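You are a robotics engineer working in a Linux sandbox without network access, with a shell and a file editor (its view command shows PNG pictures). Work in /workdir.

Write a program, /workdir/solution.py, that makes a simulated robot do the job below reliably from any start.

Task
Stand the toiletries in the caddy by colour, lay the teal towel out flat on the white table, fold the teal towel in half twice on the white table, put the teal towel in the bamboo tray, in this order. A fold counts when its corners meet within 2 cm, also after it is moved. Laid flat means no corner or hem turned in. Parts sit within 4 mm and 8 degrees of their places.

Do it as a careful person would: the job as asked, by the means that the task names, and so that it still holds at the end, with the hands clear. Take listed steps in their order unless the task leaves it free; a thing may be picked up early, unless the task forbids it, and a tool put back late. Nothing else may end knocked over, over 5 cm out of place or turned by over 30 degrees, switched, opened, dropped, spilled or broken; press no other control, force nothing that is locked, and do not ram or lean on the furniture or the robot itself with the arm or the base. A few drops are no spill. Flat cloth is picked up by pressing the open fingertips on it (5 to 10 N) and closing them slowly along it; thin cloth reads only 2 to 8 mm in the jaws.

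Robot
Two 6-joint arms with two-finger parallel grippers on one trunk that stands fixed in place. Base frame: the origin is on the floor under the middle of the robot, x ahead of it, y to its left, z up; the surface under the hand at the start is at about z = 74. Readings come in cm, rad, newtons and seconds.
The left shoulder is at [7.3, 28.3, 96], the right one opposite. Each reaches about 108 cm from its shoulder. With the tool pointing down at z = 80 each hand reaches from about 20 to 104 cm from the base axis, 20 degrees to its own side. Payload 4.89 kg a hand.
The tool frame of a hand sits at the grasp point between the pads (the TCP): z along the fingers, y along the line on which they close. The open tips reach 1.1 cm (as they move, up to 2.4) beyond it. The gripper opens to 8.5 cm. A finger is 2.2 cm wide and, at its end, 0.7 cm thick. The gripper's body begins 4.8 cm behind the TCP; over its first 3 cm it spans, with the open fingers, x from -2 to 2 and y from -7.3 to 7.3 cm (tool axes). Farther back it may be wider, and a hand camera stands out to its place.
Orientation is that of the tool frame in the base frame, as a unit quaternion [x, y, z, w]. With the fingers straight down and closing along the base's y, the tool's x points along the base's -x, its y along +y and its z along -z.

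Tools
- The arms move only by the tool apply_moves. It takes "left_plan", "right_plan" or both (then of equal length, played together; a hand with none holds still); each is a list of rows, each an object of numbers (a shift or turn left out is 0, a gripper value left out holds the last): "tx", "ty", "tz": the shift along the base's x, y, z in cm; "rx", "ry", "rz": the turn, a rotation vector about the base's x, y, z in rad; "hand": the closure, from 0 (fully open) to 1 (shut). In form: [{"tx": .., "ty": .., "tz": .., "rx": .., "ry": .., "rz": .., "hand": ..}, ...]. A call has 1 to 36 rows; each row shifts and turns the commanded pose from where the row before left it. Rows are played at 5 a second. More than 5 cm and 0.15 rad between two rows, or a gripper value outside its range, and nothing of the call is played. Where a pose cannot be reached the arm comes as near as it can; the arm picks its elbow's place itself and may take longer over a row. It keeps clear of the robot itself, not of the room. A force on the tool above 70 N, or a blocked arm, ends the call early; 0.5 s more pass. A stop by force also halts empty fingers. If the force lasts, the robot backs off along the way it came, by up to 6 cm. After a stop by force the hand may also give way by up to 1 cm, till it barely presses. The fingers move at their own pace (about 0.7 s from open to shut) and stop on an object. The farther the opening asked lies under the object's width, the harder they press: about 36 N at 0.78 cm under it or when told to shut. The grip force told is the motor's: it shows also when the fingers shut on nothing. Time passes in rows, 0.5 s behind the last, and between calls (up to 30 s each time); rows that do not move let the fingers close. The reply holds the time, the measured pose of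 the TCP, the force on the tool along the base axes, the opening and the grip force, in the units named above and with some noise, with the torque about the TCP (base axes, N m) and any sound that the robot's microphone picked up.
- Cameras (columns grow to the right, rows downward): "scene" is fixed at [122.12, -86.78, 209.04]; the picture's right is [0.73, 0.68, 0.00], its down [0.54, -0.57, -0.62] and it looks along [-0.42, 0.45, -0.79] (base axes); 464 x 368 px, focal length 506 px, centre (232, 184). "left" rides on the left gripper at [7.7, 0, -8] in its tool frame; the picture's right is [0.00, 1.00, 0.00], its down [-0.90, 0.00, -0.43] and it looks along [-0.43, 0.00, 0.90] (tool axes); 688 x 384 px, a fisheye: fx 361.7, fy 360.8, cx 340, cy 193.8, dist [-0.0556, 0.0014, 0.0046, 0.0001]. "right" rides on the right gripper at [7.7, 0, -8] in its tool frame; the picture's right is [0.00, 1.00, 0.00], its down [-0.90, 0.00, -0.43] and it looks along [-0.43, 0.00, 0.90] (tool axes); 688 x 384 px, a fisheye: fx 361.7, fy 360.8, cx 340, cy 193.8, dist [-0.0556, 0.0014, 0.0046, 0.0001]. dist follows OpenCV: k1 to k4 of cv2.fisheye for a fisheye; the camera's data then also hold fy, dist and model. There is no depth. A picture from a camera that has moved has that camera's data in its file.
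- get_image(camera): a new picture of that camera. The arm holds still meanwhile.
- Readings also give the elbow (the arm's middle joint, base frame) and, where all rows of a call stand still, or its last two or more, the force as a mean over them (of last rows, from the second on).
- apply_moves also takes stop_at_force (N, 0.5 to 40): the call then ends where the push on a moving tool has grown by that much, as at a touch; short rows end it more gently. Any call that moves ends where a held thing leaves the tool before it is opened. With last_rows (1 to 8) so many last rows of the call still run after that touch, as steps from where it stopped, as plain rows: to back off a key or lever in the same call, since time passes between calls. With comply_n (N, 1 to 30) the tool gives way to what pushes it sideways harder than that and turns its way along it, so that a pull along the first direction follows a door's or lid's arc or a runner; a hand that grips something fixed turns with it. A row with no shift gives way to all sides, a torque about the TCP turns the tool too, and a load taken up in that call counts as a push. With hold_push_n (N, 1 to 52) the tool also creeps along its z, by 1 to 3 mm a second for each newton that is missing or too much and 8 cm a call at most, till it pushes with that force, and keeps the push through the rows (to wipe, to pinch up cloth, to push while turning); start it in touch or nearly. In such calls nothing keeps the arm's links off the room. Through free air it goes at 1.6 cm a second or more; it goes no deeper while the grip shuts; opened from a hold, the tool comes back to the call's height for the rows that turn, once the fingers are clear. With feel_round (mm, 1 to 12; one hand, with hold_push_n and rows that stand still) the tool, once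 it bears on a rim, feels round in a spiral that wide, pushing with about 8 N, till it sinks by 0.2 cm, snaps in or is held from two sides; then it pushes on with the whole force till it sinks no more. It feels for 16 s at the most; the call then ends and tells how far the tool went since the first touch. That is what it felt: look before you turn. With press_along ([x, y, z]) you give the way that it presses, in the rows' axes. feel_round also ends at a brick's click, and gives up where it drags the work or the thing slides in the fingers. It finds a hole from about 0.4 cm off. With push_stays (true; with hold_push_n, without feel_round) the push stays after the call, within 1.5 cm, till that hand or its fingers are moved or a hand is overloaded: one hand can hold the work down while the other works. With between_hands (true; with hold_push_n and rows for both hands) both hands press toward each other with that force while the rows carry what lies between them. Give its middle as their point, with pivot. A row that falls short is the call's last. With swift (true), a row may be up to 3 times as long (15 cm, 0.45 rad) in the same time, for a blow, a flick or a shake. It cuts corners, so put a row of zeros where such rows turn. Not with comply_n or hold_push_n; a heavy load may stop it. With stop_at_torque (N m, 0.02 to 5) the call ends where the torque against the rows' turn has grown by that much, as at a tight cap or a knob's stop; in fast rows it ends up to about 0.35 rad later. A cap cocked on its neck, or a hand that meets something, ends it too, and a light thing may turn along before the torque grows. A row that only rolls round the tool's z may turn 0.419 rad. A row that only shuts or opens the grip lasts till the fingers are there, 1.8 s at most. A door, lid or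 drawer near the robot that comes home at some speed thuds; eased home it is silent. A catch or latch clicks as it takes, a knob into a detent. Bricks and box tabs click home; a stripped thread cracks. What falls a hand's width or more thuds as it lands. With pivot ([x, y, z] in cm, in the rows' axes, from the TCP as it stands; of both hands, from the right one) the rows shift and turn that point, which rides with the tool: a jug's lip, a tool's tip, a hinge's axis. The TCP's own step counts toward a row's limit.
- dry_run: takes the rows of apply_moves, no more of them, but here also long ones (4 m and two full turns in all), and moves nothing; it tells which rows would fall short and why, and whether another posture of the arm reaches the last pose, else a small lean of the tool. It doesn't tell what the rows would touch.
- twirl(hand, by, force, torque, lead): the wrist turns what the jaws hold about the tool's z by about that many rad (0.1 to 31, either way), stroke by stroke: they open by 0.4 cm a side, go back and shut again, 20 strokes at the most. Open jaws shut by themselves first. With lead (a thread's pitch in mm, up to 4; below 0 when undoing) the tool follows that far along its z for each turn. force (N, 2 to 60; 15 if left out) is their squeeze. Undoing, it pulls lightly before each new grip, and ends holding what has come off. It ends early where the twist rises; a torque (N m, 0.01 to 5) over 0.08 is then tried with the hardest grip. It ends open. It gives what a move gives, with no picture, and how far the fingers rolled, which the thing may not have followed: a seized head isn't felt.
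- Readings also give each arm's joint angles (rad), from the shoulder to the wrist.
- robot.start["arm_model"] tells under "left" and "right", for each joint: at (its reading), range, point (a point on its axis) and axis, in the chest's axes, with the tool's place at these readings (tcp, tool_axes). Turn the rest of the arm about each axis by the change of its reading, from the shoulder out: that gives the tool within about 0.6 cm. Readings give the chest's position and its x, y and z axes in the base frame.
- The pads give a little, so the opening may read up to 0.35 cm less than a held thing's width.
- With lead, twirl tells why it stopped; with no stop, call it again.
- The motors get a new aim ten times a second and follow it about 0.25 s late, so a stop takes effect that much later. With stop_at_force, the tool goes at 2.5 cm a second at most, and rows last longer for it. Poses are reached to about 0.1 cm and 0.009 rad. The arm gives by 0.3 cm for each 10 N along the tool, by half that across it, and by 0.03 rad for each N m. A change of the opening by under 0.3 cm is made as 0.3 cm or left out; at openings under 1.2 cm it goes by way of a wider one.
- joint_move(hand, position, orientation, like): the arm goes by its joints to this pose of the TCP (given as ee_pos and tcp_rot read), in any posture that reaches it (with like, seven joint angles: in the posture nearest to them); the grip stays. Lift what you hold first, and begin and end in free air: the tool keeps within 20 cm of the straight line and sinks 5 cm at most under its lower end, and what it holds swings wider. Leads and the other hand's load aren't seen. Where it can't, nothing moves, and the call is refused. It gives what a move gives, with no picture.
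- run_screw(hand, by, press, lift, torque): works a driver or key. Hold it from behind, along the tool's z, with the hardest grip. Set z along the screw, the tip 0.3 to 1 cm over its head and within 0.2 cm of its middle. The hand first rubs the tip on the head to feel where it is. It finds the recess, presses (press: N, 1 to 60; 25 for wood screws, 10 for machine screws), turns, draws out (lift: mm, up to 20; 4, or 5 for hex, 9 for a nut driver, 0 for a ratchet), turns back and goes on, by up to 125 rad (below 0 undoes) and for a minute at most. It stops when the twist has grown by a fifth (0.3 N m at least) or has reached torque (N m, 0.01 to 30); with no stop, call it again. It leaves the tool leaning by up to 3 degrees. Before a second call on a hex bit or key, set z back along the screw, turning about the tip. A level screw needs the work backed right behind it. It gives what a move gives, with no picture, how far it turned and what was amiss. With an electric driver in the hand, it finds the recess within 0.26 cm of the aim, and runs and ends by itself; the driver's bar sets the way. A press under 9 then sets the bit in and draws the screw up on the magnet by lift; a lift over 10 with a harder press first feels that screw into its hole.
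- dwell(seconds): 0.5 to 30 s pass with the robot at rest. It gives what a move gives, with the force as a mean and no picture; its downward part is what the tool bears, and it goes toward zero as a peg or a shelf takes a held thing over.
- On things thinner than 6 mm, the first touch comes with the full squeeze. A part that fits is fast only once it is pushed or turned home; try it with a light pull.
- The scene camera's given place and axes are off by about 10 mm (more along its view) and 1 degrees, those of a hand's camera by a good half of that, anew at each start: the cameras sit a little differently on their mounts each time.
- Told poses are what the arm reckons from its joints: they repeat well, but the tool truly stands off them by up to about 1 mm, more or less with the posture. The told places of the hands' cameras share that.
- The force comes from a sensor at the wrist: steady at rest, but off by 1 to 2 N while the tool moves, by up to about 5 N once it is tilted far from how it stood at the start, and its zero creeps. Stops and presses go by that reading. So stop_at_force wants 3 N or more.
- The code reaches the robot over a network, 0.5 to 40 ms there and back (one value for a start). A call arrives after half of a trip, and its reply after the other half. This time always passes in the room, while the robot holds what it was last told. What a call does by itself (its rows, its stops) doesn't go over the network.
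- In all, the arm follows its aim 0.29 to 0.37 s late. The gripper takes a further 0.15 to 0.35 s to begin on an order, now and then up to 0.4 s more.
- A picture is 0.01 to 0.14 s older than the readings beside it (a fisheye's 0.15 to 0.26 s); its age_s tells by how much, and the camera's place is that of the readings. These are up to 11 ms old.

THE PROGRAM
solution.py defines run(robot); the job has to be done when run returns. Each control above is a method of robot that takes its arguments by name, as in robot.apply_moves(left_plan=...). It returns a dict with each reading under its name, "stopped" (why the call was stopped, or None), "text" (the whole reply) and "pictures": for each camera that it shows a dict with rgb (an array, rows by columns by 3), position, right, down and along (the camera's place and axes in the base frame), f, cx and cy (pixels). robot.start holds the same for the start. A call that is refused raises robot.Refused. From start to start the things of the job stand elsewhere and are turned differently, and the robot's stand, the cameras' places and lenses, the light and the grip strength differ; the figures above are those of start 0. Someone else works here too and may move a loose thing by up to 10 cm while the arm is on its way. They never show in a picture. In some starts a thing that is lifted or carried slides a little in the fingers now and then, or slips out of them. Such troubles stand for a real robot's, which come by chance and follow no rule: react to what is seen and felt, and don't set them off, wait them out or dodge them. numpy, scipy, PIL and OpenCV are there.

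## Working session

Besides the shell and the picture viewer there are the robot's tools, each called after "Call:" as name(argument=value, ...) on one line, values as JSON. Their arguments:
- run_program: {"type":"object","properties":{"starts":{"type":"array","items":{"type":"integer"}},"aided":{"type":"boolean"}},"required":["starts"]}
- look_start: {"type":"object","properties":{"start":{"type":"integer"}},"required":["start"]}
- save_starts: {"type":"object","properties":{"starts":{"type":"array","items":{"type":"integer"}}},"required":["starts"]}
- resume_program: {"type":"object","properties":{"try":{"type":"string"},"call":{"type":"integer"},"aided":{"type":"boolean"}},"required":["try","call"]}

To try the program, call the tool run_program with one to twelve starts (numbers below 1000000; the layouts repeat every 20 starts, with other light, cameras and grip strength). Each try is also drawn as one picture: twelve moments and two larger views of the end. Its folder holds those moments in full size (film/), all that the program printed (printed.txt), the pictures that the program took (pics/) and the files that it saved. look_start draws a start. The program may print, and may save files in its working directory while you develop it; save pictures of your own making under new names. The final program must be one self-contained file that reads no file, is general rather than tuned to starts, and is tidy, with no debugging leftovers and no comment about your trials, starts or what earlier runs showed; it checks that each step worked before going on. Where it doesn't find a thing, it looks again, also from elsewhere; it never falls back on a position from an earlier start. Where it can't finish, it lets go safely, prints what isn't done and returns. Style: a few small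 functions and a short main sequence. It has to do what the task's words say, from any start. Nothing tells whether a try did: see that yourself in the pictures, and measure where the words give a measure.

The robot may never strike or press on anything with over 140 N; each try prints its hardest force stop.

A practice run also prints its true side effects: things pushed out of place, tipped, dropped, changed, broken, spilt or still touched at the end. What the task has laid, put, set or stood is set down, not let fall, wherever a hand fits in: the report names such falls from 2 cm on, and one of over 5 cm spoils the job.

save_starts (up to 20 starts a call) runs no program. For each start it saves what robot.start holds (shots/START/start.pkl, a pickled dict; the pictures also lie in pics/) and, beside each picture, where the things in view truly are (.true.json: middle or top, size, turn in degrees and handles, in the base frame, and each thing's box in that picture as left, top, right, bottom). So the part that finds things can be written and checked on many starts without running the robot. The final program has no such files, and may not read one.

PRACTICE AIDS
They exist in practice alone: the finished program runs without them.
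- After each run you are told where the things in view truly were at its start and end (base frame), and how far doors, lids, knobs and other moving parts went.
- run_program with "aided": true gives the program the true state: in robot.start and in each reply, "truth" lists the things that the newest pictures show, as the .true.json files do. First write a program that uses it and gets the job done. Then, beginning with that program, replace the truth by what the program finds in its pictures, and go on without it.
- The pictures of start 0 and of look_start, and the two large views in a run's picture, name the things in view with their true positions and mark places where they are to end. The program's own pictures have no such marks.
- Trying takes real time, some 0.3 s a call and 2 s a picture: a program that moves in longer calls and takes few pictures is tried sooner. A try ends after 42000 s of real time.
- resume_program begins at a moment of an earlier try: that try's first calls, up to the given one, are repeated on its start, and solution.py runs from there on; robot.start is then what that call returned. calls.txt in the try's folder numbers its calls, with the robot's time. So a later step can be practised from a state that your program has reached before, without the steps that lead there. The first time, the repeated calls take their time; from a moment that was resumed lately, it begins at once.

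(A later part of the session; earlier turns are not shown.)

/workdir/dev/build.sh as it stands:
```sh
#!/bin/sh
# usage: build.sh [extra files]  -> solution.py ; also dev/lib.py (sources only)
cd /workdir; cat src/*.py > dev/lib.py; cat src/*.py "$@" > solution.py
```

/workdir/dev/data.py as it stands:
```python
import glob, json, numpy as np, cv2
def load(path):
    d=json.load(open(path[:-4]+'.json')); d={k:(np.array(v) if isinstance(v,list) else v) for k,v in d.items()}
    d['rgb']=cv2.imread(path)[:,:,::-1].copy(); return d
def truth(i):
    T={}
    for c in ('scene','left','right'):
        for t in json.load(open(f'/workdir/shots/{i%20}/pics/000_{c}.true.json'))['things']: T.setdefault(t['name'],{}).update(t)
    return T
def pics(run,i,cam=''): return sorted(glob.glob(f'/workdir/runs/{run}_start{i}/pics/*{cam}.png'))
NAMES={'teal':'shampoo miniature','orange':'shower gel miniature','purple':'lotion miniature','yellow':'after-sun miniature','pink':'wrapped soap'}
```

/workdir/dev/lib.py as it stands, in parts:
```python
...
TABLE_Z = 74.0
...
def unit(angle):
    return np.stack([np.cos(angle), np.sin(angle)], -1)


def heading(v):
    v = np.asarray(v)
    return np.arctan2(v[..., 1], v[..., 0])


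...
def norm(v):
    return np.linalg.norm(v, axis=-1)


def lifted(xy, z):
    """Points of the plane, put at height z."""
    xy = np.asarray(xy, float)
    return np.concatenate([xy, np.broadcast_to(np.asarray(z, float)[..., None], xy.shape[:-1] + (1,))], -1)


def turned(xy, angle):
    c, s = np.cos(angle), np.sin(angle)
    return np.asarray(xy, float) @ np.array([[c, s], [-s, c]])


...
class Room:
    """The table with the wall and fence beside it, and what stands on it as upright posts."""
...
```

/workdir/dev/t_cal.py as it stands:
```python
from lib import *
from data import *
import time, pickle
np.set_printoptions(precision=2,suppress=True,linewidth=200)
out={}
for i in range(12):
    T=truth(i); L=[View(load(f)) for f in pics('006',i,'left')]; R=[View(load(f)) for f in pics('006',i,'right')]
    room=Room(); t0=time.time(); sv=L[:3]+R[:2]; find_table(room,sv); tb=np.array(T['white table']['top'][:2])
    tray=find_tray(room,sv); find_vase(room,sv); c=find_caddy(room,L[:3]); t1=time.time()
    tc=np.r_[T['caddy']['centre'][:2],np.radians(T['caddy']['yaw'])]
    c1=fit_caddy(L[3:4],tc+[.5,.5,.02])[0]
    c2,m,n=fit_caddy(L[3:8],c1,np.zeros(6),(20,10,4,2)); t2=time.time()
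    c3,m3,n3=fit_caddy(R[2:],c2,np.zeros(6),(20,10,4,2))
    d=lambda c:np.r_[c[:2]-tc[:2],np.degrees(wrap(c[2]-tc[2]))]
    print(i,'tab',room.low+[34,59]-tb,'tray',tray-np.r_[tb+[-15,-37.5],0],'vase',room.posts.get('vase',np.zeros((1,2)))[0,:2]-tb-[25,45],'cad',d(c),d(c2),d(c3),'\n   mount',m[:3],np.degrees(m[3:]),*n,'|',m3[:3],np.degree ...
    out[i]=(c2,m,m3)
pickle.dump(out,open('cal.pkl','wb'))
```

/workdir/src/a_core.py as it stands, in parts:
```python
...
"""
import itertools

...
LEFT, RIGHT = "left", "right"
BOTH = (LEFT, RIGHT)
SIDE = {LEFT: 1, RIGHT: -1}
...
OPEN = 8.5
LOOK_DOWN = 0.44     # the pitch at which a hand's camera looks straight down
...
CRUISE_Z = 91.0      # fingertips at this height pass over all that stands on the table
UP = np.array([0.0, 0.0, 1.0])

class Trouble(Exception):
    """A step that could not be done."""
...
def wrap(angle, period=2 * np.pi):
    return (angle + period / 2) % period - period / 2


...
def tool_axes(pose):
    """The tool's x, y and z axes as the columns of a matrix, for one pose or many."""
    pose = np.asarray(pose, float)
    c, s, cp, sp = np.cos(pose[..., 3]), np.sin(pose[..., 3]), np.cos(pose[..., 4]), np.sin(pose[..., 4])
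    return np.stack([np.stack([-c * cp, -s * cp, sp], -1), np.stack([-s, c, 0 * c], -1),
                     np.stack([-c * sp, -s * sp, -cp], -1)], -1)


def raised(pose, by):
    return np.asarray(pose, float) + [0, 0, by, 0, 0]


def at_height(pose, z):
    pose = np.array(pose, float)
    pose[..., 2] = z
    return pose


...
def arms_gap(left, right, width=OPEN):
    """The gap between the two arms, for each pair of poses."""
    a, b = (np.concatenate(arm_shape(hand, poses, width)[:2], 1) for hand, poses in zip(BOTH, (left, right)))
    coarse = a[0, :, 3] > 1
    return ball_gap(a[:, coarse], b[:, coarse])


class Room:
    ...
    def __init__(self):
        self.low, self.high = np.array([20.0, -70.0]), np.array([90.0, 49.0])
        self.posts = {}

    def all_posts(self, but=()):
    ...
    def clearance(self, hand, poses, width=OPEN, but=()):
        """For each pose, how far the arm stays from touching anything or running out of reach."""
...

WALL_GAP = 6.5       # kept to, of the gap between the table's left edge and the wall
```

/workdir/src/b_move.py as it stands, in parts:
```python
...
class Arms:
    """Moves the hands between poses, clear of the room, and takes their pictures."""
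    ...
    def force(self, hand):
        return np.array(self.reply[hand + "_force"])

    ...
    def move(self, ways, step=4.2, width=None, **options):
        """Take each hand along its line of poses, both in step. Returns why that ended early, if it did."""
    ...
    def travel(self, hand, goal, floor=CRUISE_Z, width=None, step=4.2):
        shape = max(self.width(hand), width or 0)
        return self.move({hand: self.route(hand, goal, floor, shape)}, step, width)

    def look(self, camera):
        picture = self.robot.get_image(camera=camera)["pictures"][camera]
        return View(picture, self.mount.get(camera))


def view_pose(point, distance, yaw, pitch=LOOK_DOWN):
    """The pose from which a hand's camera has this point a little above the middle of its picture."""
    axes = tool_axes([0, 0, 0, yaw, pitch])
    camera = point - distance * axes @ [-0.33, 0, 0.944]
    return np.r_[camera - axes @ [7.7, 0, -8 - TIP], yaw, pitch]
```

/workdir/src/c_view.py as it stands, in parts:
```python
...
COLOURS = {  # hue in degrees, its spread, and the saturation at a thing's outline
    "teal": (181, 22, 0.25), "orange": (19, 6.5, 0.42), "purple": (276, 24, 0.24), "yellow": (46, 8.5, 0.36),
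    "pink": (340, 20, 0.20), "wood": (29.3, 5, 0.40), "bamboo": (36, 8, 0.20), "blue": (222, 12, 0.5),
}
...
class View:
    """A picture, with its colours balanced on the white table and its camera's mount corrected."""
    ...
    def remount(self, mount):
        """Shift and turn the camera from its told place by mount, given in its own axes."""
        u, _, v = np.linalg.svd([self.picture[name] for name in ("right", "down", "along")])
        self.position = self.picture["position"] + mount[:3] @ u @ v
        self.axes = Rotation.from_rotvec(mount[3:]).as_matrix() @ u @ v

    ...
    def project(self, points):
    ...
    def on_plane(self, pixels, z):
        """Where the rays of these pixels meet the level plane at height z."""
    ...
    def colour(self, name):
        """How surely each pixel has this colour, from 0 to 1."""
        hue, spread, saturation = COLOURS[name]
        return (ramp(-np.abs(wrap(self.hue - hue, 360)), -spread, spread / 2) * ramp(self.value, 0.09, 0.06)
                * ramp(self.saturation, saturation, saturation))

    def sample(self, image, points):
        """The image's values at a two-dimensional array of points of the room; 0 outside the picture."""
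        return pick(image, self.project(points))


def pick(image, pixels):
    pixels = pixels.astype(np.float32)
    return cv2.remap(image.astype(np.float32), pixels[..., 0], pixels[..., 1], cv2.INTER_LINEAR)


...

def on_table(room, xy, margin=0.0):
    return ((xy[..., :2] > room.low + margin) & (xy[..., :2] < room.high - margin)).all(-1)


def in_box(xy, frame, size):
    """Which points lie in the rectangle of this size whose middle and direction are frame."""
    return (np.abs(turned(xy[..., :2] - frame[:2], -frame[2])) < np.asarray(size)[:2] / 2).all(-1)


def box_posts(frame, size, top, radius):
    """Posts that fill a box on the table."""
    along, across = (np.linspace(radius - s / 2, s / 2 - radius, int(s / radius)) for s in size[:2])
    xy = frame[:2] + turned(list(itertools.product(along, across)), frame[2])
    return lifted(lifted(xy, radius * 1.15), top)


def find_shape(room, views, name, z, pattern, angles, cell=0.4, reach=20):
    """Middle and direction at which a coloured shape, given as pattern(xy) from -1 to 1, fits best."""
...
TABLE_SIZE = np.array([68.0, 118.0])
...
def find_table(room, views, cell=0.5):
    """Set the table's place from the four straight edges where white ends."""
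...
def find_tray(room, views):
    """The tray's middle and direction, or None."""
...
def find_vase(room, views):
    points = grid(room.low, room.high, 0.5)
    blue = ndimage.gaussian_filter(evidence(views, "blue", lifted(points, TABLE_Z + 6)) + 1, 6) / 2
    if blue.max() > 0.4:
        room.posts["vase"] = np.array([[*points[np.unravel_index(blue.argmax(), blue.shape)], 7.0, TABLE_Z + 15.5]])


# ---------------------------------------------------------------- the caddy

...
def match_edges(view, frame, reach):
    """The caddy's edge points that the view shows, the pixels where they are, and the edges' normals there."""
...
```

View /workdir/dev/m.png

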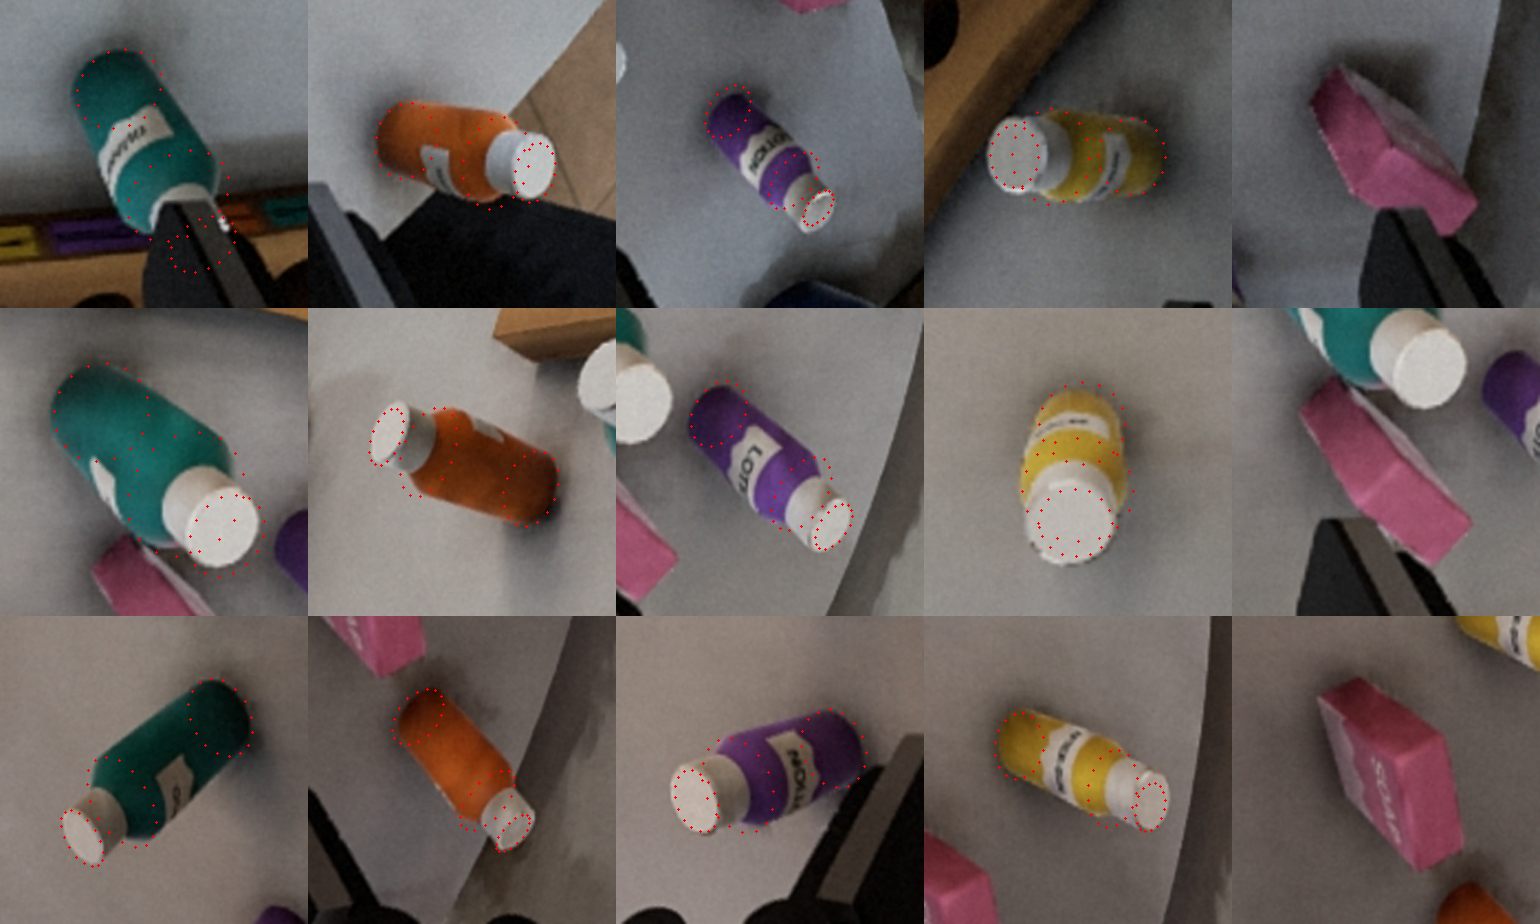

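```bash
cd /workdir && python3 - <<'E'
s=open('src/c_view.py').read()
# split: pictures+table stay in c_view, caddy goes to d_find
a=s.index('# ---------------------------------------------------------------- the caddy')
s=s[:a].rstrip()+'\n'
s=s.replace('''    def sample(self, image, points):''','''    def tint(self, name):
        """How much of this colour each pixel holds; unlike colour(), it blends evenly across an edge."""
        return self.saturation * self.value * np.cos(np.radians(self.hue - COLOURS[name][0]))

    def sample(self, image, points):''')
s=s.replace('''def on_table(room''','''def match_edges(view, name, pixels, outward, reach):
    """Where, within reach of these pixels, this colour ends toward outward; and for which that is clear."""
    offsets = np.arange(-reach - 2, reach + 2.1, 0.5)
    lines = pixels[:, None] + offsets[:, None] * outward[:, None]
    inside = pick(view.colour(name), lines - 3.0 * outward[:, None]) > 0.5
    fall = -ndimage.gaussian_filter1d(pick(view.tint(name), lines), 2, axis=1, order=1)
    rows, peak = np.arange(len(pixels)), (fall * inside)[:, 4:-4].argmax(1) + 4
    a, b, c = (fall[rows, peak + k] for k in (-1, 0, 1))
    found = pixels + outward * (offsets[peak] + 0.25 * (a - c) / np.minimum(a - 2 * b + c, -1e-6))[:, None]
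    free = pick(view.clear, found[:, None] + np.array([-3.0, 3.0])[:, None] * outward[:, None]).min(1) > 0.99
    return found, (b > 0.008) & (b >= np.maximum(a, c)) & inside[rows, peak] & free


def fit(misses, start, first, spread, scale, rounds=5):
    """Least squares on misses in pixels that discounts those beyond scale and keeps within about spread of first."""
    x = np.array(start, float)
    for _ in range(rounds):
        miss = misses(x)
        slopes = np.stack([misses(x + 0.01 * step) - miss for step in np.diag(spread)], 1) / 0.01
        weighted = slopes.T / (1 + (miss / scale) ** 2) / 4
        x -= spread * np.linalg.solve(weighted @ slopes + np.eye(len(x)), weighted @ miss + (x - first) / spread)
    return x


def on_table(room''')
open('src/c_view.py','w').write(s)
E
cat > src/d_find.py <<'E'


# ---------------------------------------------------------------- finding the caddy

CADDY_SIZE, CADDY_TOP, CADDY_FLOOR = (25.6, 7.2), TABLE_Z + 3.6, TABLE_Z + 0.4
SOAP = "pink"
SIZES = {SOAP: (2.2, 4.8, 6.6), "yellow": (2.8, 2.8, 8.4), "purple": (3.0, 3.0, 8.8),
         "orange": (3.2, 3.2, 9.2), "teal": (3.6, 3.6, 10.0)}
PLACES = {SOAP: 10.0, "yellow": 5.0, "purple": 0.0, "orange": -5.0, "teal": -10.0}  # along the caddy
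HOLES = [(PLACES[name], size[0] + 0.2) for name, size in SIZES.items() if name != SOAP]
SLOT = (2.4, 5.0)


def caddy_pattern(xy):
    holes = in_box(xy, np.array([PLACES[SOAP], 0, 0]), SLOT)
    for place, width in HOLES:
        holes |= norm(xy - [place, 0]) < width / 2
    return 2.0 * (in_box(xy, np.zeros(3), CADDY_SIZE) & ~holes) - in_box(xy, np.zeros(3), np.add(CADDY_SIZE, 2))


def caddy_edges():
    """Points on the edges of the caddy's top, in its own axes, and the directions that lead off the wood."""
    ring = unit(np.arange(24) * np.pi / 12)
    edges = [np.c_[[place, 0] + ring * width / 2, -ring] for place, width in HOLES]
    for middle, size, sense in (((0, 0), CADDY_SIZE, 1), ((PLACES[SOAP], 0), SLOT, -1)):
        for normal in unit(np.arange(4) * np.pi / 2).round():
            length = np.abs(normal[::-1]) @ size
            along = np.linspace(0.4 - length / 2, length / 2 - 0.4, int(2 * length ** 0.8))[:, None] * normal[::-1]
            edges.append(np.c_[middle + normal * size / 2 + along, np.tile(sense * normal, (len(along), 1))])
    return np.split(np.vstack(edges), 2, axis=1)


def on_caddy(frame, xy, z=CADDY_TOP):
    return lifted(frame[:2] + turned(xy, frame[2]), z)


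def match_caddy(view, frame, reach):
    """The caddy's edge points that the view shows, the pixels where they are, and the edges' normals there."""
    points, normals = caddy_edges()
    pixels, off, along = (view.project(on_caddy(frame, points + 0.01 * step))
                          for step in (0, normals, turned(normals, np.pi / 2)))
    outward = turned(along - pixels, np.pi / 2) / norm(along - pixels)[:, None]
    outward *= np.sign((outward * (off - pixels)).sum(1))[:, None]
    found, good = match_edges(view, "wood", pixels, outward, reach)
    return points[good], found[good], outward[good]


def fit_caddy(views, frame, mount=None, reaches=(10, 4, 2)):
    """Fit the caddy's place, and the camera's mount if one is given, to the edges in the views.

    Returns the place, the mount, and for each view the number of edge points that fit.
    """
    def misses(x):
        if mount is not None:
            for view in views:
                view.remount(x[3:])
        return [((view.project(on_caddy(x[:3], points)) - found) * outward).sum(1)
                for view, (points, found, outward) in zip(views, matches)]

    x = first = np.r_[frame, [] if mount is None else mount]
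    spread = np.array([3, 3, 0.3, 0.5, 0.5, 0.5, 0.01, 0.01, 0.01])[:len(x)]
    for reach in reaches:
        matches = [match_caddy(view, x[:3], reach) for view in views]
        x = fit(lambda x: np.concatenate(misses(x)), x, first, spread, reach / 4)
    return x[:3], x[3:], [(np.abs(m) < 1.5).sum() for m in misses(x)]


def find_caddy(room, views):
    """The caddy's middle and the direction of its slot, roughly, or None."""
    score, frame = find_shape(room, views, "wood", CADDY_TOP, caddy_pattern, np.radians(np.arange(0, 360, 4)), reach=16)
    return frame if score > 0.25 else None


# ---------------------------------------------------------------- finding the toiletries

class Item:
    """A toiletry, named by its colour, with the middle of its foot and its own axes as columns."""

    def __init__(self, name, foot, axes):
        self.name, self.foot, self.axes, self.size = name, np.asarray(foot, float), axes, np.array(SIZES[name])

    def at(self, points):
        return self.foot + np.asarray(points) @ self.axes.T

    def middle(self):
        return self.at([0, 0, self.size[2] / 2])

    def stands(self):
        return self.axes[2, 2] > 0.9

    def corners(self):
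        """Points that span its coloured part, in its own axes."""
        width, _, height = self.size
        if self.name == SOAP:
            return np.array(list(itertools.product((-0.5, 0.5), (-0.5, 0.5), (0, 1)))) * self.size
        rings = ((width / 2, 0), (width / 2, 0.68 * height), (1.0, 0.82 * height))
        return np.vstack([lifted(radius * unit(np.arange(32) * np.pi / 16), z) for radius, z in rings])

    def changed(self, shift, turn, pivot):
        turn = Rotation.from_rotvec(turn).as_matrix()
        return Item(self.name, pivot + shift + turn @ (self.foot - pivot), turn @ self.axes)

    def posts(self):
        long = max((0, 1), key=lambda k: self.size[k]) if self.stands() else 2
        radius, top = self.size[0] / 2, self.at(self.corners())[:, 2].max()
        reach = max(self.size[long] / 2 - radius, 0) * self.axes[:2, long]
        xy = self.middle()[:2] + np.outer((-1, 0, 1), reach)
        if self.stands():
            return lifted(lifted(xy, radius * (1.3 if self.name == SOAP else 1)), self.at([0, 0, self.size[2]])[2])
        return lifted(lifted(xy, self.size[1] * 0.6), top)


def outline(view, item):
    """Points on the item's outline in the view: in its own axes, their pixels, and the outward normals."""
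    corners = item.corners()
    seen = (item.at(corners) - view.position) @ view.axes.T
    hull = cv2.convexHull(np.float32(seen[:, :2] / np.maximum(seen[:, 2:], 1)), returnPoints=False)[:, 0]
    ring = corners[np.r_[hull, hull[0]]]
    run = np.r_[0, norm(np.diff(view.project(item.at(ring)), axis=0)).cumsum()]
    points = np.stack([np.interp(np.linspace(0, run[-1], 90, endpoint=False), run, c) for c in ring.T], 1)
    pixels = view.project(item.at(points))
    outward = turned(np.roll(pixels, -1, 0) - np.roll(pixels, 1, 0), -np.pi / 2)
    return points, pixels, outward / (norm(outward)[:, None] + 1e-9)


def fit_item(view, item, spread, axes=np.eye(3), pivot=None, reaches=(14, 8, 4, 2), above=0.0):
    """Fit the item to its outline, by shifts and turns along and about axes that keep within about spread.

    Only what is higher than above is looked at. Returns the item and the share of its outline that fits.
    """
    def moved(x):
        return item.changed(axes @ x[:3], axes @ x[3:], item.middle() if pivot is None else pivot)

    def misses(x):
        return ((view.project(moved(x).at(points[good])) - found[good]) * outward[good]).sum(1)

    x = np.zeros(6)
    for reach in reaches:
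        points, pixels, outward = outline(view, moved(x))
        found, good = match_edges(view, item.name, pixels, outward, reach)
        good &= moved(x).at(points)[:, 2] > above
        x = fit(misses, x, 0, np.maximum(spread, 1e-4), reach / 3, 3)
    return moved(x), (np.abs(misses(x)) < 1.3).sum() / len(points)


def fit_resting(view, item):
    """Fit an item that rests on the table. Returns it and how well it explains the picture, from 0 to 1."""
    item, share = fit_item(view, item, [3, 3, 0, 0, 0, 0.5 * (item.name == SOAP or not item.stands())])
    _, pixels, outward = outline(view, item)
    spill = pick(view.colour(item.name), (pixels + 4 * outward)[None]).mean()
    return item, share - spill


def resting_guesses(view, name, pixels):
    """The ways in which an item might stand or lie so as to show in these pixels."""
    width, _, height = SIZES[name]
    xy = view.on_plane(pixels.mean(0), TABLE_Z + (0.5 if name == SOAP else 0.42) * height)[:2]
    for yaw in np.arange(6 if name == SOAP else 1) * np.pi / 6:
        yield Item(name, [*xy, TABLE_Z], Rotation.from_euler("z", yaw).as_matrix())
    flat = view.on_plane(pixels, TABLE_Z + width / 2)
    long = heading(np.linalg.eigh(np.cov(flat[:, :2].T))[1][:, 1])
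    for yaw in (long, long + np.pi):
        axes = Rotation.from_euler("yz", [np.pi / 2, yaw]).as_matrix()
        yield Item(name, flat.mean(0) - (0.5 if name == SOAP else 0.38) * height * axes[:, 2], axes)


def find_item(room, view, name):
    """The toiletry of this colour on the table as the view shows it, or None, and how well it fits."""
    mask = (view.colour(name) * view.clear > 0.5).astype(np.uint8)
    mask = cv2.morphologyEx(cv2.morphologyEx(mask, cv2.MORPH_OPEN, np.ones((3, 3))), cv2.MORPH_CLOSE, np.ones((9, 9)))
    count, labels, stats, middles = cv2.connectedComponentsWithStats(mask)
    spots = view.on_plane(middles, TABLE_Z + 3)
    areas = stats[:, 4] * (norm(spots - view.position) / view.picture["f"]) ** 2
    likely = on_table(room, spots, -1) & (areas > 3) & (areas < 70) & ~in_box(spots, room.caddy, CADDY_SIZE)
    best = None, 0.3
    for label in [k for k in np.argsort(-areas) if k and likely[k]][:3]:
        for guess in resting_guesses(view, name, np.argwhere(labels == label)[:, ::-1].astype(float)):
            item, score = fit_resting(view, guess)
            score -= 0.0 if item.stands() else 0.08
            if score > best[1] and not in_box(item.middle(), room.caddy, np.add(CADDY_SIZE, 1)):
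                best = item, score
    return best
E
sh dev/build.sh; cd dev; cat > t_i.py <<'E'
from lib import *
from data import *
import pickle,time
np.set_printoptions(precision=2,suppress=True,linewidth=200)
cal=pickle.load(open('cal.pkl','rb'))
for i in range(12):
    T=truth(i); L=[View(load(f),cal[i][1]) for f in pics('006',i,'left')]
    room=Room(); tb=np.array(T['white table']['top'][:2]); room.low,room.high=tb-[34,59],tb+[34,59]; room.caddy=cal[i][0]
    t0=time.time(); o=[]
    for k,n in NAMES.items():
        c=np.array(T[n]['centre']); s=''; errs=[]
        for v in L:
            it,sc=find_item(room,v,k)
            p=v.project(c); vis=20<p[0]<668 and 20<p[1]<330
            if it is None: s+='.' if vis else ' '; continue
            e=norm(it.foot[:2]-c[:2])
            s+= (str(min(9,int(sc*10))) if e<0.8 and it.stands() else f'[{"S" if it.stands() else "L"}{e:.0f}:{sc:.2f}]')
            if e<0.8: errs.append(e)
        o.append(f'{k[:2]} {s} {np.median(errs):.2f}')
    print(i,' | '.join(o),round(time.time()-t0))
E
python3 t_cal.py | sed 's/tab.*cad/cad/' | grep mount | cut -c1-150; python3 t_i.py
```

```text
   mount [-0.46 -0.21 -0.92] [ 0.12  0.28 -0.19] 186 142 178 148 186 | [-0.06 -0.36 -0.64] [0.07 0.21 0.16] 181 188 184 188 0.6 0.2
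   mount [-0.77  0.14 -0.19] [ 0.47 -0.06 -0.25] 184 180 188 139 182 | [ 0.76  0.03 -0.58] [ 0.07  0.48 -0.03] 183 156 170 180 0.6 0.2
   mount [-0.63 -0.36  0.65] [ 0.82 -0.5  -0.24] 187 172 185 141 172 | [-0.03  1.01  0.58] [-0.26  0.48 -0.05] 188 173 153 161 0.6 0.2
   mount [0.5  0.09 0.99] [ 0.26  0.27 -0.21] 188 154 141 170 165 | [-0.2   0.35  0.07] [ 0.44  0.47 -0.01] 188 178 185 176 0.6 0.2
   mount [-0.2   0.14  0.56] [0.11 0.12 0.1 ] 187 165 186 155 143 | [ 0.11  0.45 -0.39] [-0.26  0.42  0.01] 187 180 185 188 0.6 0.2
   mount [ 0.86 -1.01 -0.85] [ 0.23 -0.1  -0.31] 188 187 188 146 183 | [-0.32 -0.41 -0.46] [ 0.02 -0.2   0.16] 186 187 188 188 0.6 0.2
   mount [ 0.03 -0.43  0.34] [ 0.75 -0.09 -0.25] 188 140 178 75 177 | [-0.12 -0.47  0.58] [-0.1   0.45 -0.14] 175 168 186 179 0.6 0.2
   mount [-0.61 -0.09 -0.53] [ 1.29 -0.23 -0.13] 175 144 187 172 170 | [ 0.01  0.43 -1.19] [ 0.1   0.97 -0.03] 188 177 178 181 0.6 0.2
   mount [ 0.08 -0.46  0.58] [ 0.56  0.29 -0.22] 185 35 186 85 183 | [-0.38 -0.25 -0.03] [-0.01 -0.18 -0.28] 186 185 42 186 0.6 0.2
   mount [-0.03 -0.13  0.83] [ 0.52  0.34 -0.08] 188 59 188 40 186 | [ 0.37 -0.61  0.32] [ 0.12 -0.3  -0.04] 188 187 187 188 0.6 0.2
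   mount [-0.16  0.2   0.11] [-0.49  0.01 -0.14] 188 184 182 161 183 | [-0.07  0.08 -0.51] [-0.54  0.29 -0.19] 183 169 188 172 0.6 0.2
   mount [ 0.26  0.28 -0.11] [ 0.24  0.1  -0.05] 183 157 150 146 183 | [-0.15 -0.56 -1.79] [0.01 0.17 0.18] 179 171 180 179 0.6 0.2
0 te  666776767  7 0.16 | or  5665 7466    0.21 | pu 5 [S1:0.63]65 5   655 0.26 | ye 56[S1:0.56]465667 365 0.22 | pi 5 [S1:0.48].5 5   344 0.17 7
1 te 53635 .5544.5 0.24 | or 4.45  6535.76 0.20 | pu ..467666 6.65 0.15 | ye 655 5 [L6:0.58] 66 .4 0.40 | pi 66963 .  4545 0.13 7
2 te 7 776 5767 77 0.20 | or 5 5 7 8 86 77 0.34 | pu  667374   .   0.25 | ye [S1:0.30]3455 6 55356 0.22 | pi 7 5[S1:0.47]4 4 37 45 0.25 6
3 te  6676477576 5 0.16 | or  6765474657 7 0.18 | pu  555.56366. 5 0.26 | ye 54.36 [S1:0.59]666 54 0.32 | pi  6663344445 6 0.16 7
4 te 879777877 747 0.20 | or 6 [S1:0.63]46 7 56 4  0.40 | pu 44555.6 5 .67 0.21 | ye 45.563.664.5. 0.31 | pi 6675 .545 575 0.26 7
5 te 8 6    57 7   0.26 | or 66657777 7 66 0.07 | pu 7 5    767.   0.23 | ye  536 6.  6 5  0.19 | pi 666[S1:0.41]  54 4 88 0.16 6
6 te 6 .46 .65. 67 0.26 | or 6655  77 6  6 0.32 | pu  5467767  .   0.48 | ye 6 [S1:0.57]    [L5:0.65]66 5  0.34 | pi 6[S1:0.34]6.   553 37 0.44 6
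7 te  46[S1:0.36]65665 67  0.35 | or 655 6  6756 6 0.38 | pu .5564 5 366   0.34 | ye 3666 4[L5:0.65] 637.  0.32 | pi 5 [S2:0.48] [S1:0.33] 7  [S1:0.41]4 4 0.20 6
8 te 66.5  [S1:0.58]773666 0.32 | or 6 7    [S1:0.49]76687 0.45 | pu 6.663 566 .66 0.33 | ye 64..   764655 0.42 | pi 6 5    [S3:0.33]43458 0.32 6
9 te 6464  [S1:0.41]656765 0.37 | or .6464676 5 6  0.29 | pu 6 5    [L1:0.46]5[S1:0.59]. 5 0.69 | ye  .44 45. 3 4  0.32 | pi 436 4 .536[S1:0.47] 3 0.37 6
10 te 7877647777477 0.18 | or 7 668 7 87764 0.16 | pu 66446 6666.65 0.21 | ye  454..6 5 [L0:0.43]46 0.16 | pi 5.694 6 54[S1:0.37]48 0.08 7
11 te .567 77 65    0.36 | or 6[S1:0.31]36747  77   0.27 | pu 56656636[L1:0.50]5.   0.27 | ye [L6:0.61] 54  [L1:0.42]46  55 0.48 | pi 5 4    63  57 0.31 6
```

```bash
cd /workdir && python3 - <<'E'
s=open('src/a_core.py').read()
s=s.replace('''

WALL_GAP = 6.5       # kept to, of the gap between the table's left edge and the wall
''','\n').rstrip()+'\n'
s=s.replace('''UP = np.array''','''WALL_GAP = 6.5       # how far the arms may reach past the table's left edge, toward the wall
UP = np.array''')
s=s.replace('''        self.posts = {}
''','''        self.posts, self.items = {}, {}
        self.caddy = self.tray = None
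''')
open('src/a_core.py','w').write(s)
s=open('src/b_move.py').read()
s=s.replace('''    def look(self, camera):
        picture = self.robot.get_image(camera=camera)["pictures"][camera]
        return View(picture, self.mount.get(camera))
''','''    def look(self, camera, wait=0.6):
        """A picture, taken once the arms have come to rest."""
        self.reply = self.robot.dwell(seconds=wait)
        picture = self.robot.get_image(camera=camera)["pictures"][camera]
        return View(picture, self.mount.get(camera))

    def inspect(self, hand, point, distance, yaw=0.0, pitch=LOOK_DOWN, floor=CRUISE_Z - 4):
        """A picture of this point, from the clear pose that is most like the one asked for."""
        changes = sorted(itertools.product(np.arange(-3, 3.1, 0.25), (0, -0.2, 0.2, -0.4, 0.4, -0.6), (0, 4, 8)),
                         key=lambda change: np.abs(change) @ [1, 3, 0.15])
        poses = np.array([view_pose(point, distance + more, yaw + turn, pitch + lean) for turn, lean, more in changes])
        clear = (self.room.clearance(hand, poses) > 1.5) & (poses[:, 2] > floor)
        clear &= arms_gap(*(poses if h == hand else self.pose[h] for h in BOTH)) > 4
        for pose in poses[clear][:20:4]:
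            with contextlib.suppress(Trouble):
                self.travel(hand, pose, floor=floor)
                break
        return self.look(hand)
''')
open('src/b_move.py','w').write(s)
s=open('src/a_core.py').read().replace('import itertools','import contextlib\nimport itertools')
open('src/a_core.py','w').write(s)
E
cat > src/e_items.py <<'E'


# ---------------------------------------------------------------- getting to know the room

PARKED = {LEFT: [56, 27, 110, 0, 0], RIGHT: [50, -33, 108, 0, 0]}
GRIP_HEIGHT = 4.2    # the fingertips, above a toiletry's foot


def survey(arms):
    """Find the table and what is on it, and learn how the hand cameras truly sit."""
    room = arms.room
    views = [View(arms.robot.start["pictures"][hand]) for hand in BOTH]
    for x, y, pitch in ((46, 23, 0.6), (58, 24, 0.3), (50, 16, 0.0), (42, 20, 0.3)):
        arms.move({hand: [[x, y * SIDE[hand], 108, 0, pitch]] for hand in BOTH})
        views += [arms.look(hand) for hand in BOTH]
        find_table(room, views)
        find_vase(room, views)
        room.tray, room.caddy = find_tray(room, views), find_caddy(room, views[::2])
        if len(views) > 4 and room.tray is not None and room.caddy is not None:
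            break
    else:
        raise Trouble("the tray or the caddy is not to be seen")
    calibrate(arms, RIGHT, ((45, 1.2, 0, 0), (30, 1.6, 0, 6), (32, 0, 0.44, -5), (35, -1.6, 0.7, 0)))
    arms.travel(RIGHT, PARKED[RIGHT])
    views = views[::2] + calibrate(arms, LEFT, ((38, 0, 0.44, 0), (25, 2.0, 0.44, 7), (25, 0, 0.2, -7),
                                                (25, -0.8, 0, 7), (25, -2.0, 0.44, -7)))
    for view in views:
        view.remount(arms.mount[LEFT])
    for name in SIZES:
        remember(room, name, max((find_item(room, view, name) for view in views), key=lambda found: found[1])[0])


def calibrate(arms, hand, stands):
    """Look at the caddy from these distances, yaws, pitches and offsets, and fit the camera's mount."""
    room = arms.room
    if hand == RIGHT:
        arms.travel(LEFT, [66, 28, 112, 0, 0])
    for _ in range(3):
        views = [arms.inspect(hand, on_caddy(room.caddy, [0, 0]) + aside * lifted(unit(yaw + np.pi / 2), 0),
                              distance, yaw, pitch) for distance, yaw, pitch, aside in stands]
        frame = find_caddy(room, views[-2:])
        frame, mount, counts = fit_caddy(views, room.caddy if frame is None else frame, np.zeros(6), (20, 10, 4, 2))
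        log("cal", hand, mount[:3], np.degrees(mount[3:]), counts, caddy_error(frame))  #D
        if max(counts) > 90:
            set_caddy(room, frame)
        if sorted(counts)[1] > 90:
            arms.mount[hand] = mount
            return views
    raise Trouble(f"the {hand} camera does not get a good look at the caddy")


def set_caddy(room, frame):
    room.caddy = frame
    room.posts["caddy"] = box_posts(frame, CADDY_SIZE, CADDY_TOP, 1.8)
    for name, item in room.items.items():
        if item.seated:
            remember(room, name, seat(room, name))


def remember(room, name, item):
    room.items.pop(name, None) if item is None else room.items.update({name: item})
    room.posts[name] = np.zeros((0, 4)) if item is None else item.posts()


def seat(room, name):
    """The toiletry as it stands in its own place in the caddy."""
    item = Item(name, on_caddy(room.caddy, [PLACES[name], 0], CADDY_FLOOR),
                Rotation.from_euler("z", room.caddy[2]).as_matrix())
    item.seated = True
    return item


def track_caddy(arms, view, least=35):
    """Correct the caddy's place by this view, or look for it anew. Returns whether it was where expected."""
    room = arms.room
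    frame, _, (count,) = fit_caddy([view], room.caddy, reaches=(6, 3, 2))
    log("   caddy", count, caddy_error(frame))  #D
    if count >= least:
        set_caddy(room, frame)
        return True
    for yaw in (0, 1.2, -1.2):
        view = arms.inspect(LEFT, on_caddy(room.caddy, [0, 0]), 40, yaw, floor=CRUISE_Z + 3)
        frame = find_caddy(room, [view])
        if frame is not None:
            frame, _, (count,) = fit_caddy([view], frame)
            if count >= 50:
                set_caddy(room, frame)
                return False
    raise Trouble("the caddy is not to be seen")


def locate(arms, name):
    """Find a toiletry on the table from two sides: first where it was last seen, then all over."""
    room = arms.room
    spots = [[x, y] for y in (0.8, 0.5, 0.2) for x in (0.25, 0.7)] * TABLE_SIZE + room.low
    stands = [(lifted(spot, TABLE_Z), 42, 0) for spot in spots]
    if name in room.items:
        stands = [(room.items[name].middle(), distance, yaw) for distance, yaw in ((26, 0), (36, 1.2))] + stands
    for point, distance, yaw in stands:
        view = arms.inspect(LEFT, point, distance, yaw, 0.1)
        item = find_item(room, view, name)[0]
        for turn in () if item is None else (1.0, -1.0):
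            again = find_item(room, arms.inspect(LEFT, item.middle(), 22, yaw + turn, 0.0), name)[0]
            if again is not None and again.stands() == item.stands() and norm(again.middle() - item.middle()) < 1.5:
                remember(room, name, again)
                return again
            item = again or item
    raise Trouble(f"the {name} toiletry is not to be seen")


# ---------------------------------------------------------------- standing the toiletries in the caddy

def grasp_options(arms, item, pitch, width):
    """Poses that grip a standing item at this pitch, and the clearance on the way down to each."""
    step = np.pi / 2 if item.name == SOAP else np.pi / 12
    yaws = np.arange(-np.pi, np.pi, step) + heading(item.axes[:, 0]) % step * (item.name == SOAP)
    poses = np.array([[*item.at([0, 0, GRIP_HEIGHT]), yaw, pitch] for yaw in yaws])
    across = np.abs(np.sin(yaws - heading(item.axes[:, 0]))) > 0.7
    widths = np.where(across, item.size[0], item.size[1])
    but = (item.name, "caddy") if item.seated else (item.name,)
    gaps = [min(arms.room.clearance(LEFT, [raised(pose, up) for up in (0, 3, 7, 13)], grip + width, but).min(), 1.6)
            for pose, grip in zip(poses, widths)]
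    return poses, widths, np.array(gaps)


def plan_grasp(arms, item):
    """The best way to take a standing item and put it in its place: clearance, both poses and the width held."""
    best = None
    for pitch in (0, 0.2, 0.4, -0.2, 0.6, -0.4):
        takes, widths, take_gaps = grasp_options(arms, item, pitch, 2.2)
        puts, put_widths, put_gaps = grasp_options(arms, seat(arms.room, item.name), pitch, 1.0)
        gaps = np.minimum.outer(take_gaps, put_gaps) - 9 * np.not_equal.outer(widths, put_widths)
        turns = np.abs(np.subtract.outer(takes[:, 3], puts[:, 3])) + np.abs(takes[:, 3:4]) + np.abs(puts[:, 3])
        scores = gaps + 0.2 * np.add.outer(take_gaps, put_gaps) - 0.8 * abs(pitch) - 0.04 * turns
        i, j = np.unravel_index(scores.argmax(), scores.shape)
        if best is None or scores[i, j] > best[0]:
            best = scores[i, j], gaps[i, j], takes[i], puts[j], widths[i]
    return best[1:]


def carried(item, pose, new_pose):
    """Where an item held in the hand comes to be when the hand goes to a new pose."""
    turn = tool_axes(new_pose) @ tool_axes(pose).T
    return Item(item.name, new_pose[:3] + turn @ (item.foot - pose[:3]), turn @ item.axes)


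def take(arms, item, pose, width):
    """Grip a standing item, following it by eye on the way down. Returns it as held, or None."""
    arms.travel(LEFT, raised(pose, 8), width=min(width + 2.2, OPEN))
    for up in (0, 0):
        seen, score = fit_resting(arms.look(LEFT), item)
        log("   over", round(score, 2), item_error(seen))  #D
        if score < 0.2 or norm(seen.foot - item.foot) > 1.2:
            break
        turn = wrap(heading(seen.axes[:, 0]) - heading(item.axes[:, 0]))
        item, pose = seen, np.r_[seen.at([0, 0, GRIP_HEIGHT]), pose[3] + turn, pose[4]]
        arms.move({LEFT: [at_height(pose, arms.pose[LEFT][2])]}, step=1.0)
        if arms.move({LEFT: [raised(pose, up)]}, step=1.5, stop_at_force=5):
            break
    else:
        arms.grip([LEFT], np.linspace(width + 1.4, width - 0.7, 6))
        view = arms.look(LEFT)
        log("   grip", arms.width(LEFT), width)  #D
        if abs(arms.width(LEFT) - width + 0.1) < 0.45:
            held, score = fit_resting(view, item)
            log("   held", round(score, 2), item_error(held))  #D
            return held if score > 0.2 else item
        arms.grip([LEFT], [min(width + 2.2, OPEN)])
    arms.move({LEFT: [at_height(arms.pose[LEFT], CRUISE_Z)]}, step=2.0)
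    return None


def in_hand(arms, view, item, width):
    """The held item as it now sits in the fingers, or None if it is no longer there."""
    if arms.width(LEFT) < width - 0.55:
        return None
    pose = arms.pose[LEFT]
    axes = tool_axes([0, 0, 0, pose[3], 0])
    seen, share = fit_item(view, item, [0.2, 0.02, 0.5, 0.003, 0.06, 0.003], axes, pose[:3] - tool_axes(pose)[:, 2])
    log("   hand", round(share, 2), (seen.foot - item.foot) @ axes, round(np.degrees(np.arccos(seen.axes[2, 2])), 1), item_error(seen), item_error(item))  #D
    return seen if share > 0.25 and norm(seen.foot - item.foot) > 0.35 else item


def insert(arms, item, pose, width):
    """Carry the held item over its place and ease it in. Returns whether it went home."""
    room, name = arms.room, item.name
    held_at = arms.pose[LEFT].copy()
    remember(room, name, None)
    arms.travel(LEFT, at_height(pose, CRUISE_Z), step=3.0)
    for above in (5.0, 1.0):
        view = arms.look(LEFT)
        item, held_at = in_hand(arms, view, carried(item, held_at, arms.pose[LEFT]), width), arms.pose[LEFT].copy()
        if item is None or not track_caddy(arms, view):
            return False
        pose = np.r_[held_at[:3] + on_caddy(room.caddy, [PLACES[name], 0]) + above * UP - item.foot, held_at[3:]]
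        if name == SOAP:
            pose[3] += wrap(room.caddy[2] - heading(item.axes[:, 0]), np.pi)
        arms.move({LEFT: [at_height(pose, held_at[2])]}, step=1.0)
        arms.move({LEFT: [pose]}, step=1.5, stop_at_force=5)
    view = arms.look(LEFT)  #D
    track_caddy(arms, view)  #D
    in_hand(arms, view, carried(item, held_at, arms.pose[LEFT]), width)  #D
    log("   aim", truth_offset(name))  #D
    home = pose[2] - 1.0 - (CADDY_TOP - CADDY_FLOOR)
    arms.move({LEFT: [at_height(pose, home - 0.8)]}, step=0.25, stop_at_force=5)
    log("   down", round(arms.pose[LEFT][2] - home, 2), arms.force(LEFT), arms.reply["stopped"])  #D
    if arms.pose[LEFT][2] > home + 1.2:
        arms.grip([LEFT], [width - 0.7] * 3, hold_push_n=9, feel_round=4, press_along=[0, 0, -1])
        log("   feel", round(arms.pose[LEFT][2] - home, 2), arms.force(LEFT), arms.reply["text"][:400])  #D
    return arms.pose[LEFT][2] < home + 1.2


def stand_toiletries(arms):
    room = arms.room
    for name in SIZES:
        for _ in range(3):
            item = locate(arms, name)
            gap, pose, put, width = plan_grasp(arms, item)
            log(name, item_error(item), "gap", round(gap, 2), pose, put, width)  #D
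            item = take(arms, item, pose, width)
            if item is not None:
                done = insert(arms, item, put, width)
                arms.grip([LEFT], [width + 0.2, width + 1.0])
                arms.move({LEFT: [at_height(arms.pose[LEFT], CRUISE_Z)]}, step=2.0)
                log("   end", done, truth_offset(name))  #D
                if done:
                    remember(room, name, seat(room, name))
                    break
E
cat > dev/dbg.py <<'E'


# ---- dev only
import time as _time, traceback as _tb
np.set_printoptions(precision=2, suppress=True, linewidth=220)
_NAMES = {'teal': 'shampoo miniature', 'orange': 'shower gel miniature', 'purple': 'lotion miniature', 'yellow': 'after-sun miniature', 'pink': 'wrapped soap'}
_S = {'T': {}, 't': 0, 'n': 0, 't0': _time.time(), 'pic': 0}
class _Spy:
    def __init__(s, r):
        s._r = r; s.start = r.start; s.Refused = r.Refused; s._note(r.start)
    def _note(s, rep):
        if isinstance(rep, dict):
            _S['t'] = rep.get('time', _S['t'])
            for t in rep.get('truth') or []: _S['T'].setdefault(t['name'], {}).update(t)
    def __getattr__(s, k):
        f = getattr(s._r, k)
        def g(*a, **kw):
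            rep = f(*a, **kw); _S['n'] += 1; s._note(rep)
            if k == 'apply_moves' and rep.get('stopped') and 'stop_at_force' not in kw: log('!! stopped', rep['stopped'])
            return rep
        return g
def log(*a):
    with open('log.txt', 'a') as f: print(f"{_S['n']}/{_S['t']:.0f}", *[(np.round(x, 2) if isinstance(x, float) else [int(v) for v in x] if isinstance(x, list) and x and isinstance(x[0], np.integer) else x) for x in a], file=f)
def caddy_error(c):
    t = _S['T'].get('caddy')
    return t and np.r_[c[:2] - t['centre'][:2], np.degrees(wrap(c[2] - np.radians(t['yaw'])))]
def item_error(it):
    t = _S['T'].get(_NAMES[it.name])
    return t and (str(np.round(it.middle() - t['centre'], 2)) + (f" tilt{t['tilt']}" if t['tilt'] else ''))
def truth_offset(name):
    t, c = _S['T'].get(_NAMES[name]), _S['T'].get('caddy')
    return t and c and (np.r_[turned(np.subtract(t['centre'][:2], c['centre'][:2]), -np.radians(c['yaw'])) - [PLACES[name], 0], t['foot_top_z'][0] - 74], t['tilt'], (t['yaw'] - c['yaw']) % 180 if name == 'pink' else '')
def towel_truth():
    t = _S['T'].get('teal towel')
    return t and np.array(t['own_corners'])
_run = run
def run(robot):
    try: _run(_Spy(robot))
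    except Exception: log(_tb.format_exc()); print('EXC', _tb.format_exc()[-300:])
    log('wall', round(_time.time() - _S['t0']))
E
cat > dev/main_items.py <<'E'
def run(robot):
    arms = Arms(robot, Room())
    survey(arms)
    stand_toiletries(arms)
    arms.travel(LEFT, PARKED[LEFT]); arms.look('scene')
E
sed -i 's/^    def __init__(self, name, foot, axes):/    seated = False\n\n    def __init__(self, name, foot, axes):/' src/d_find.py
sh dev/build.sh dev/main_items.py dev/dbg.py; python3 -c "import solution"
```

```text
(no output)
```

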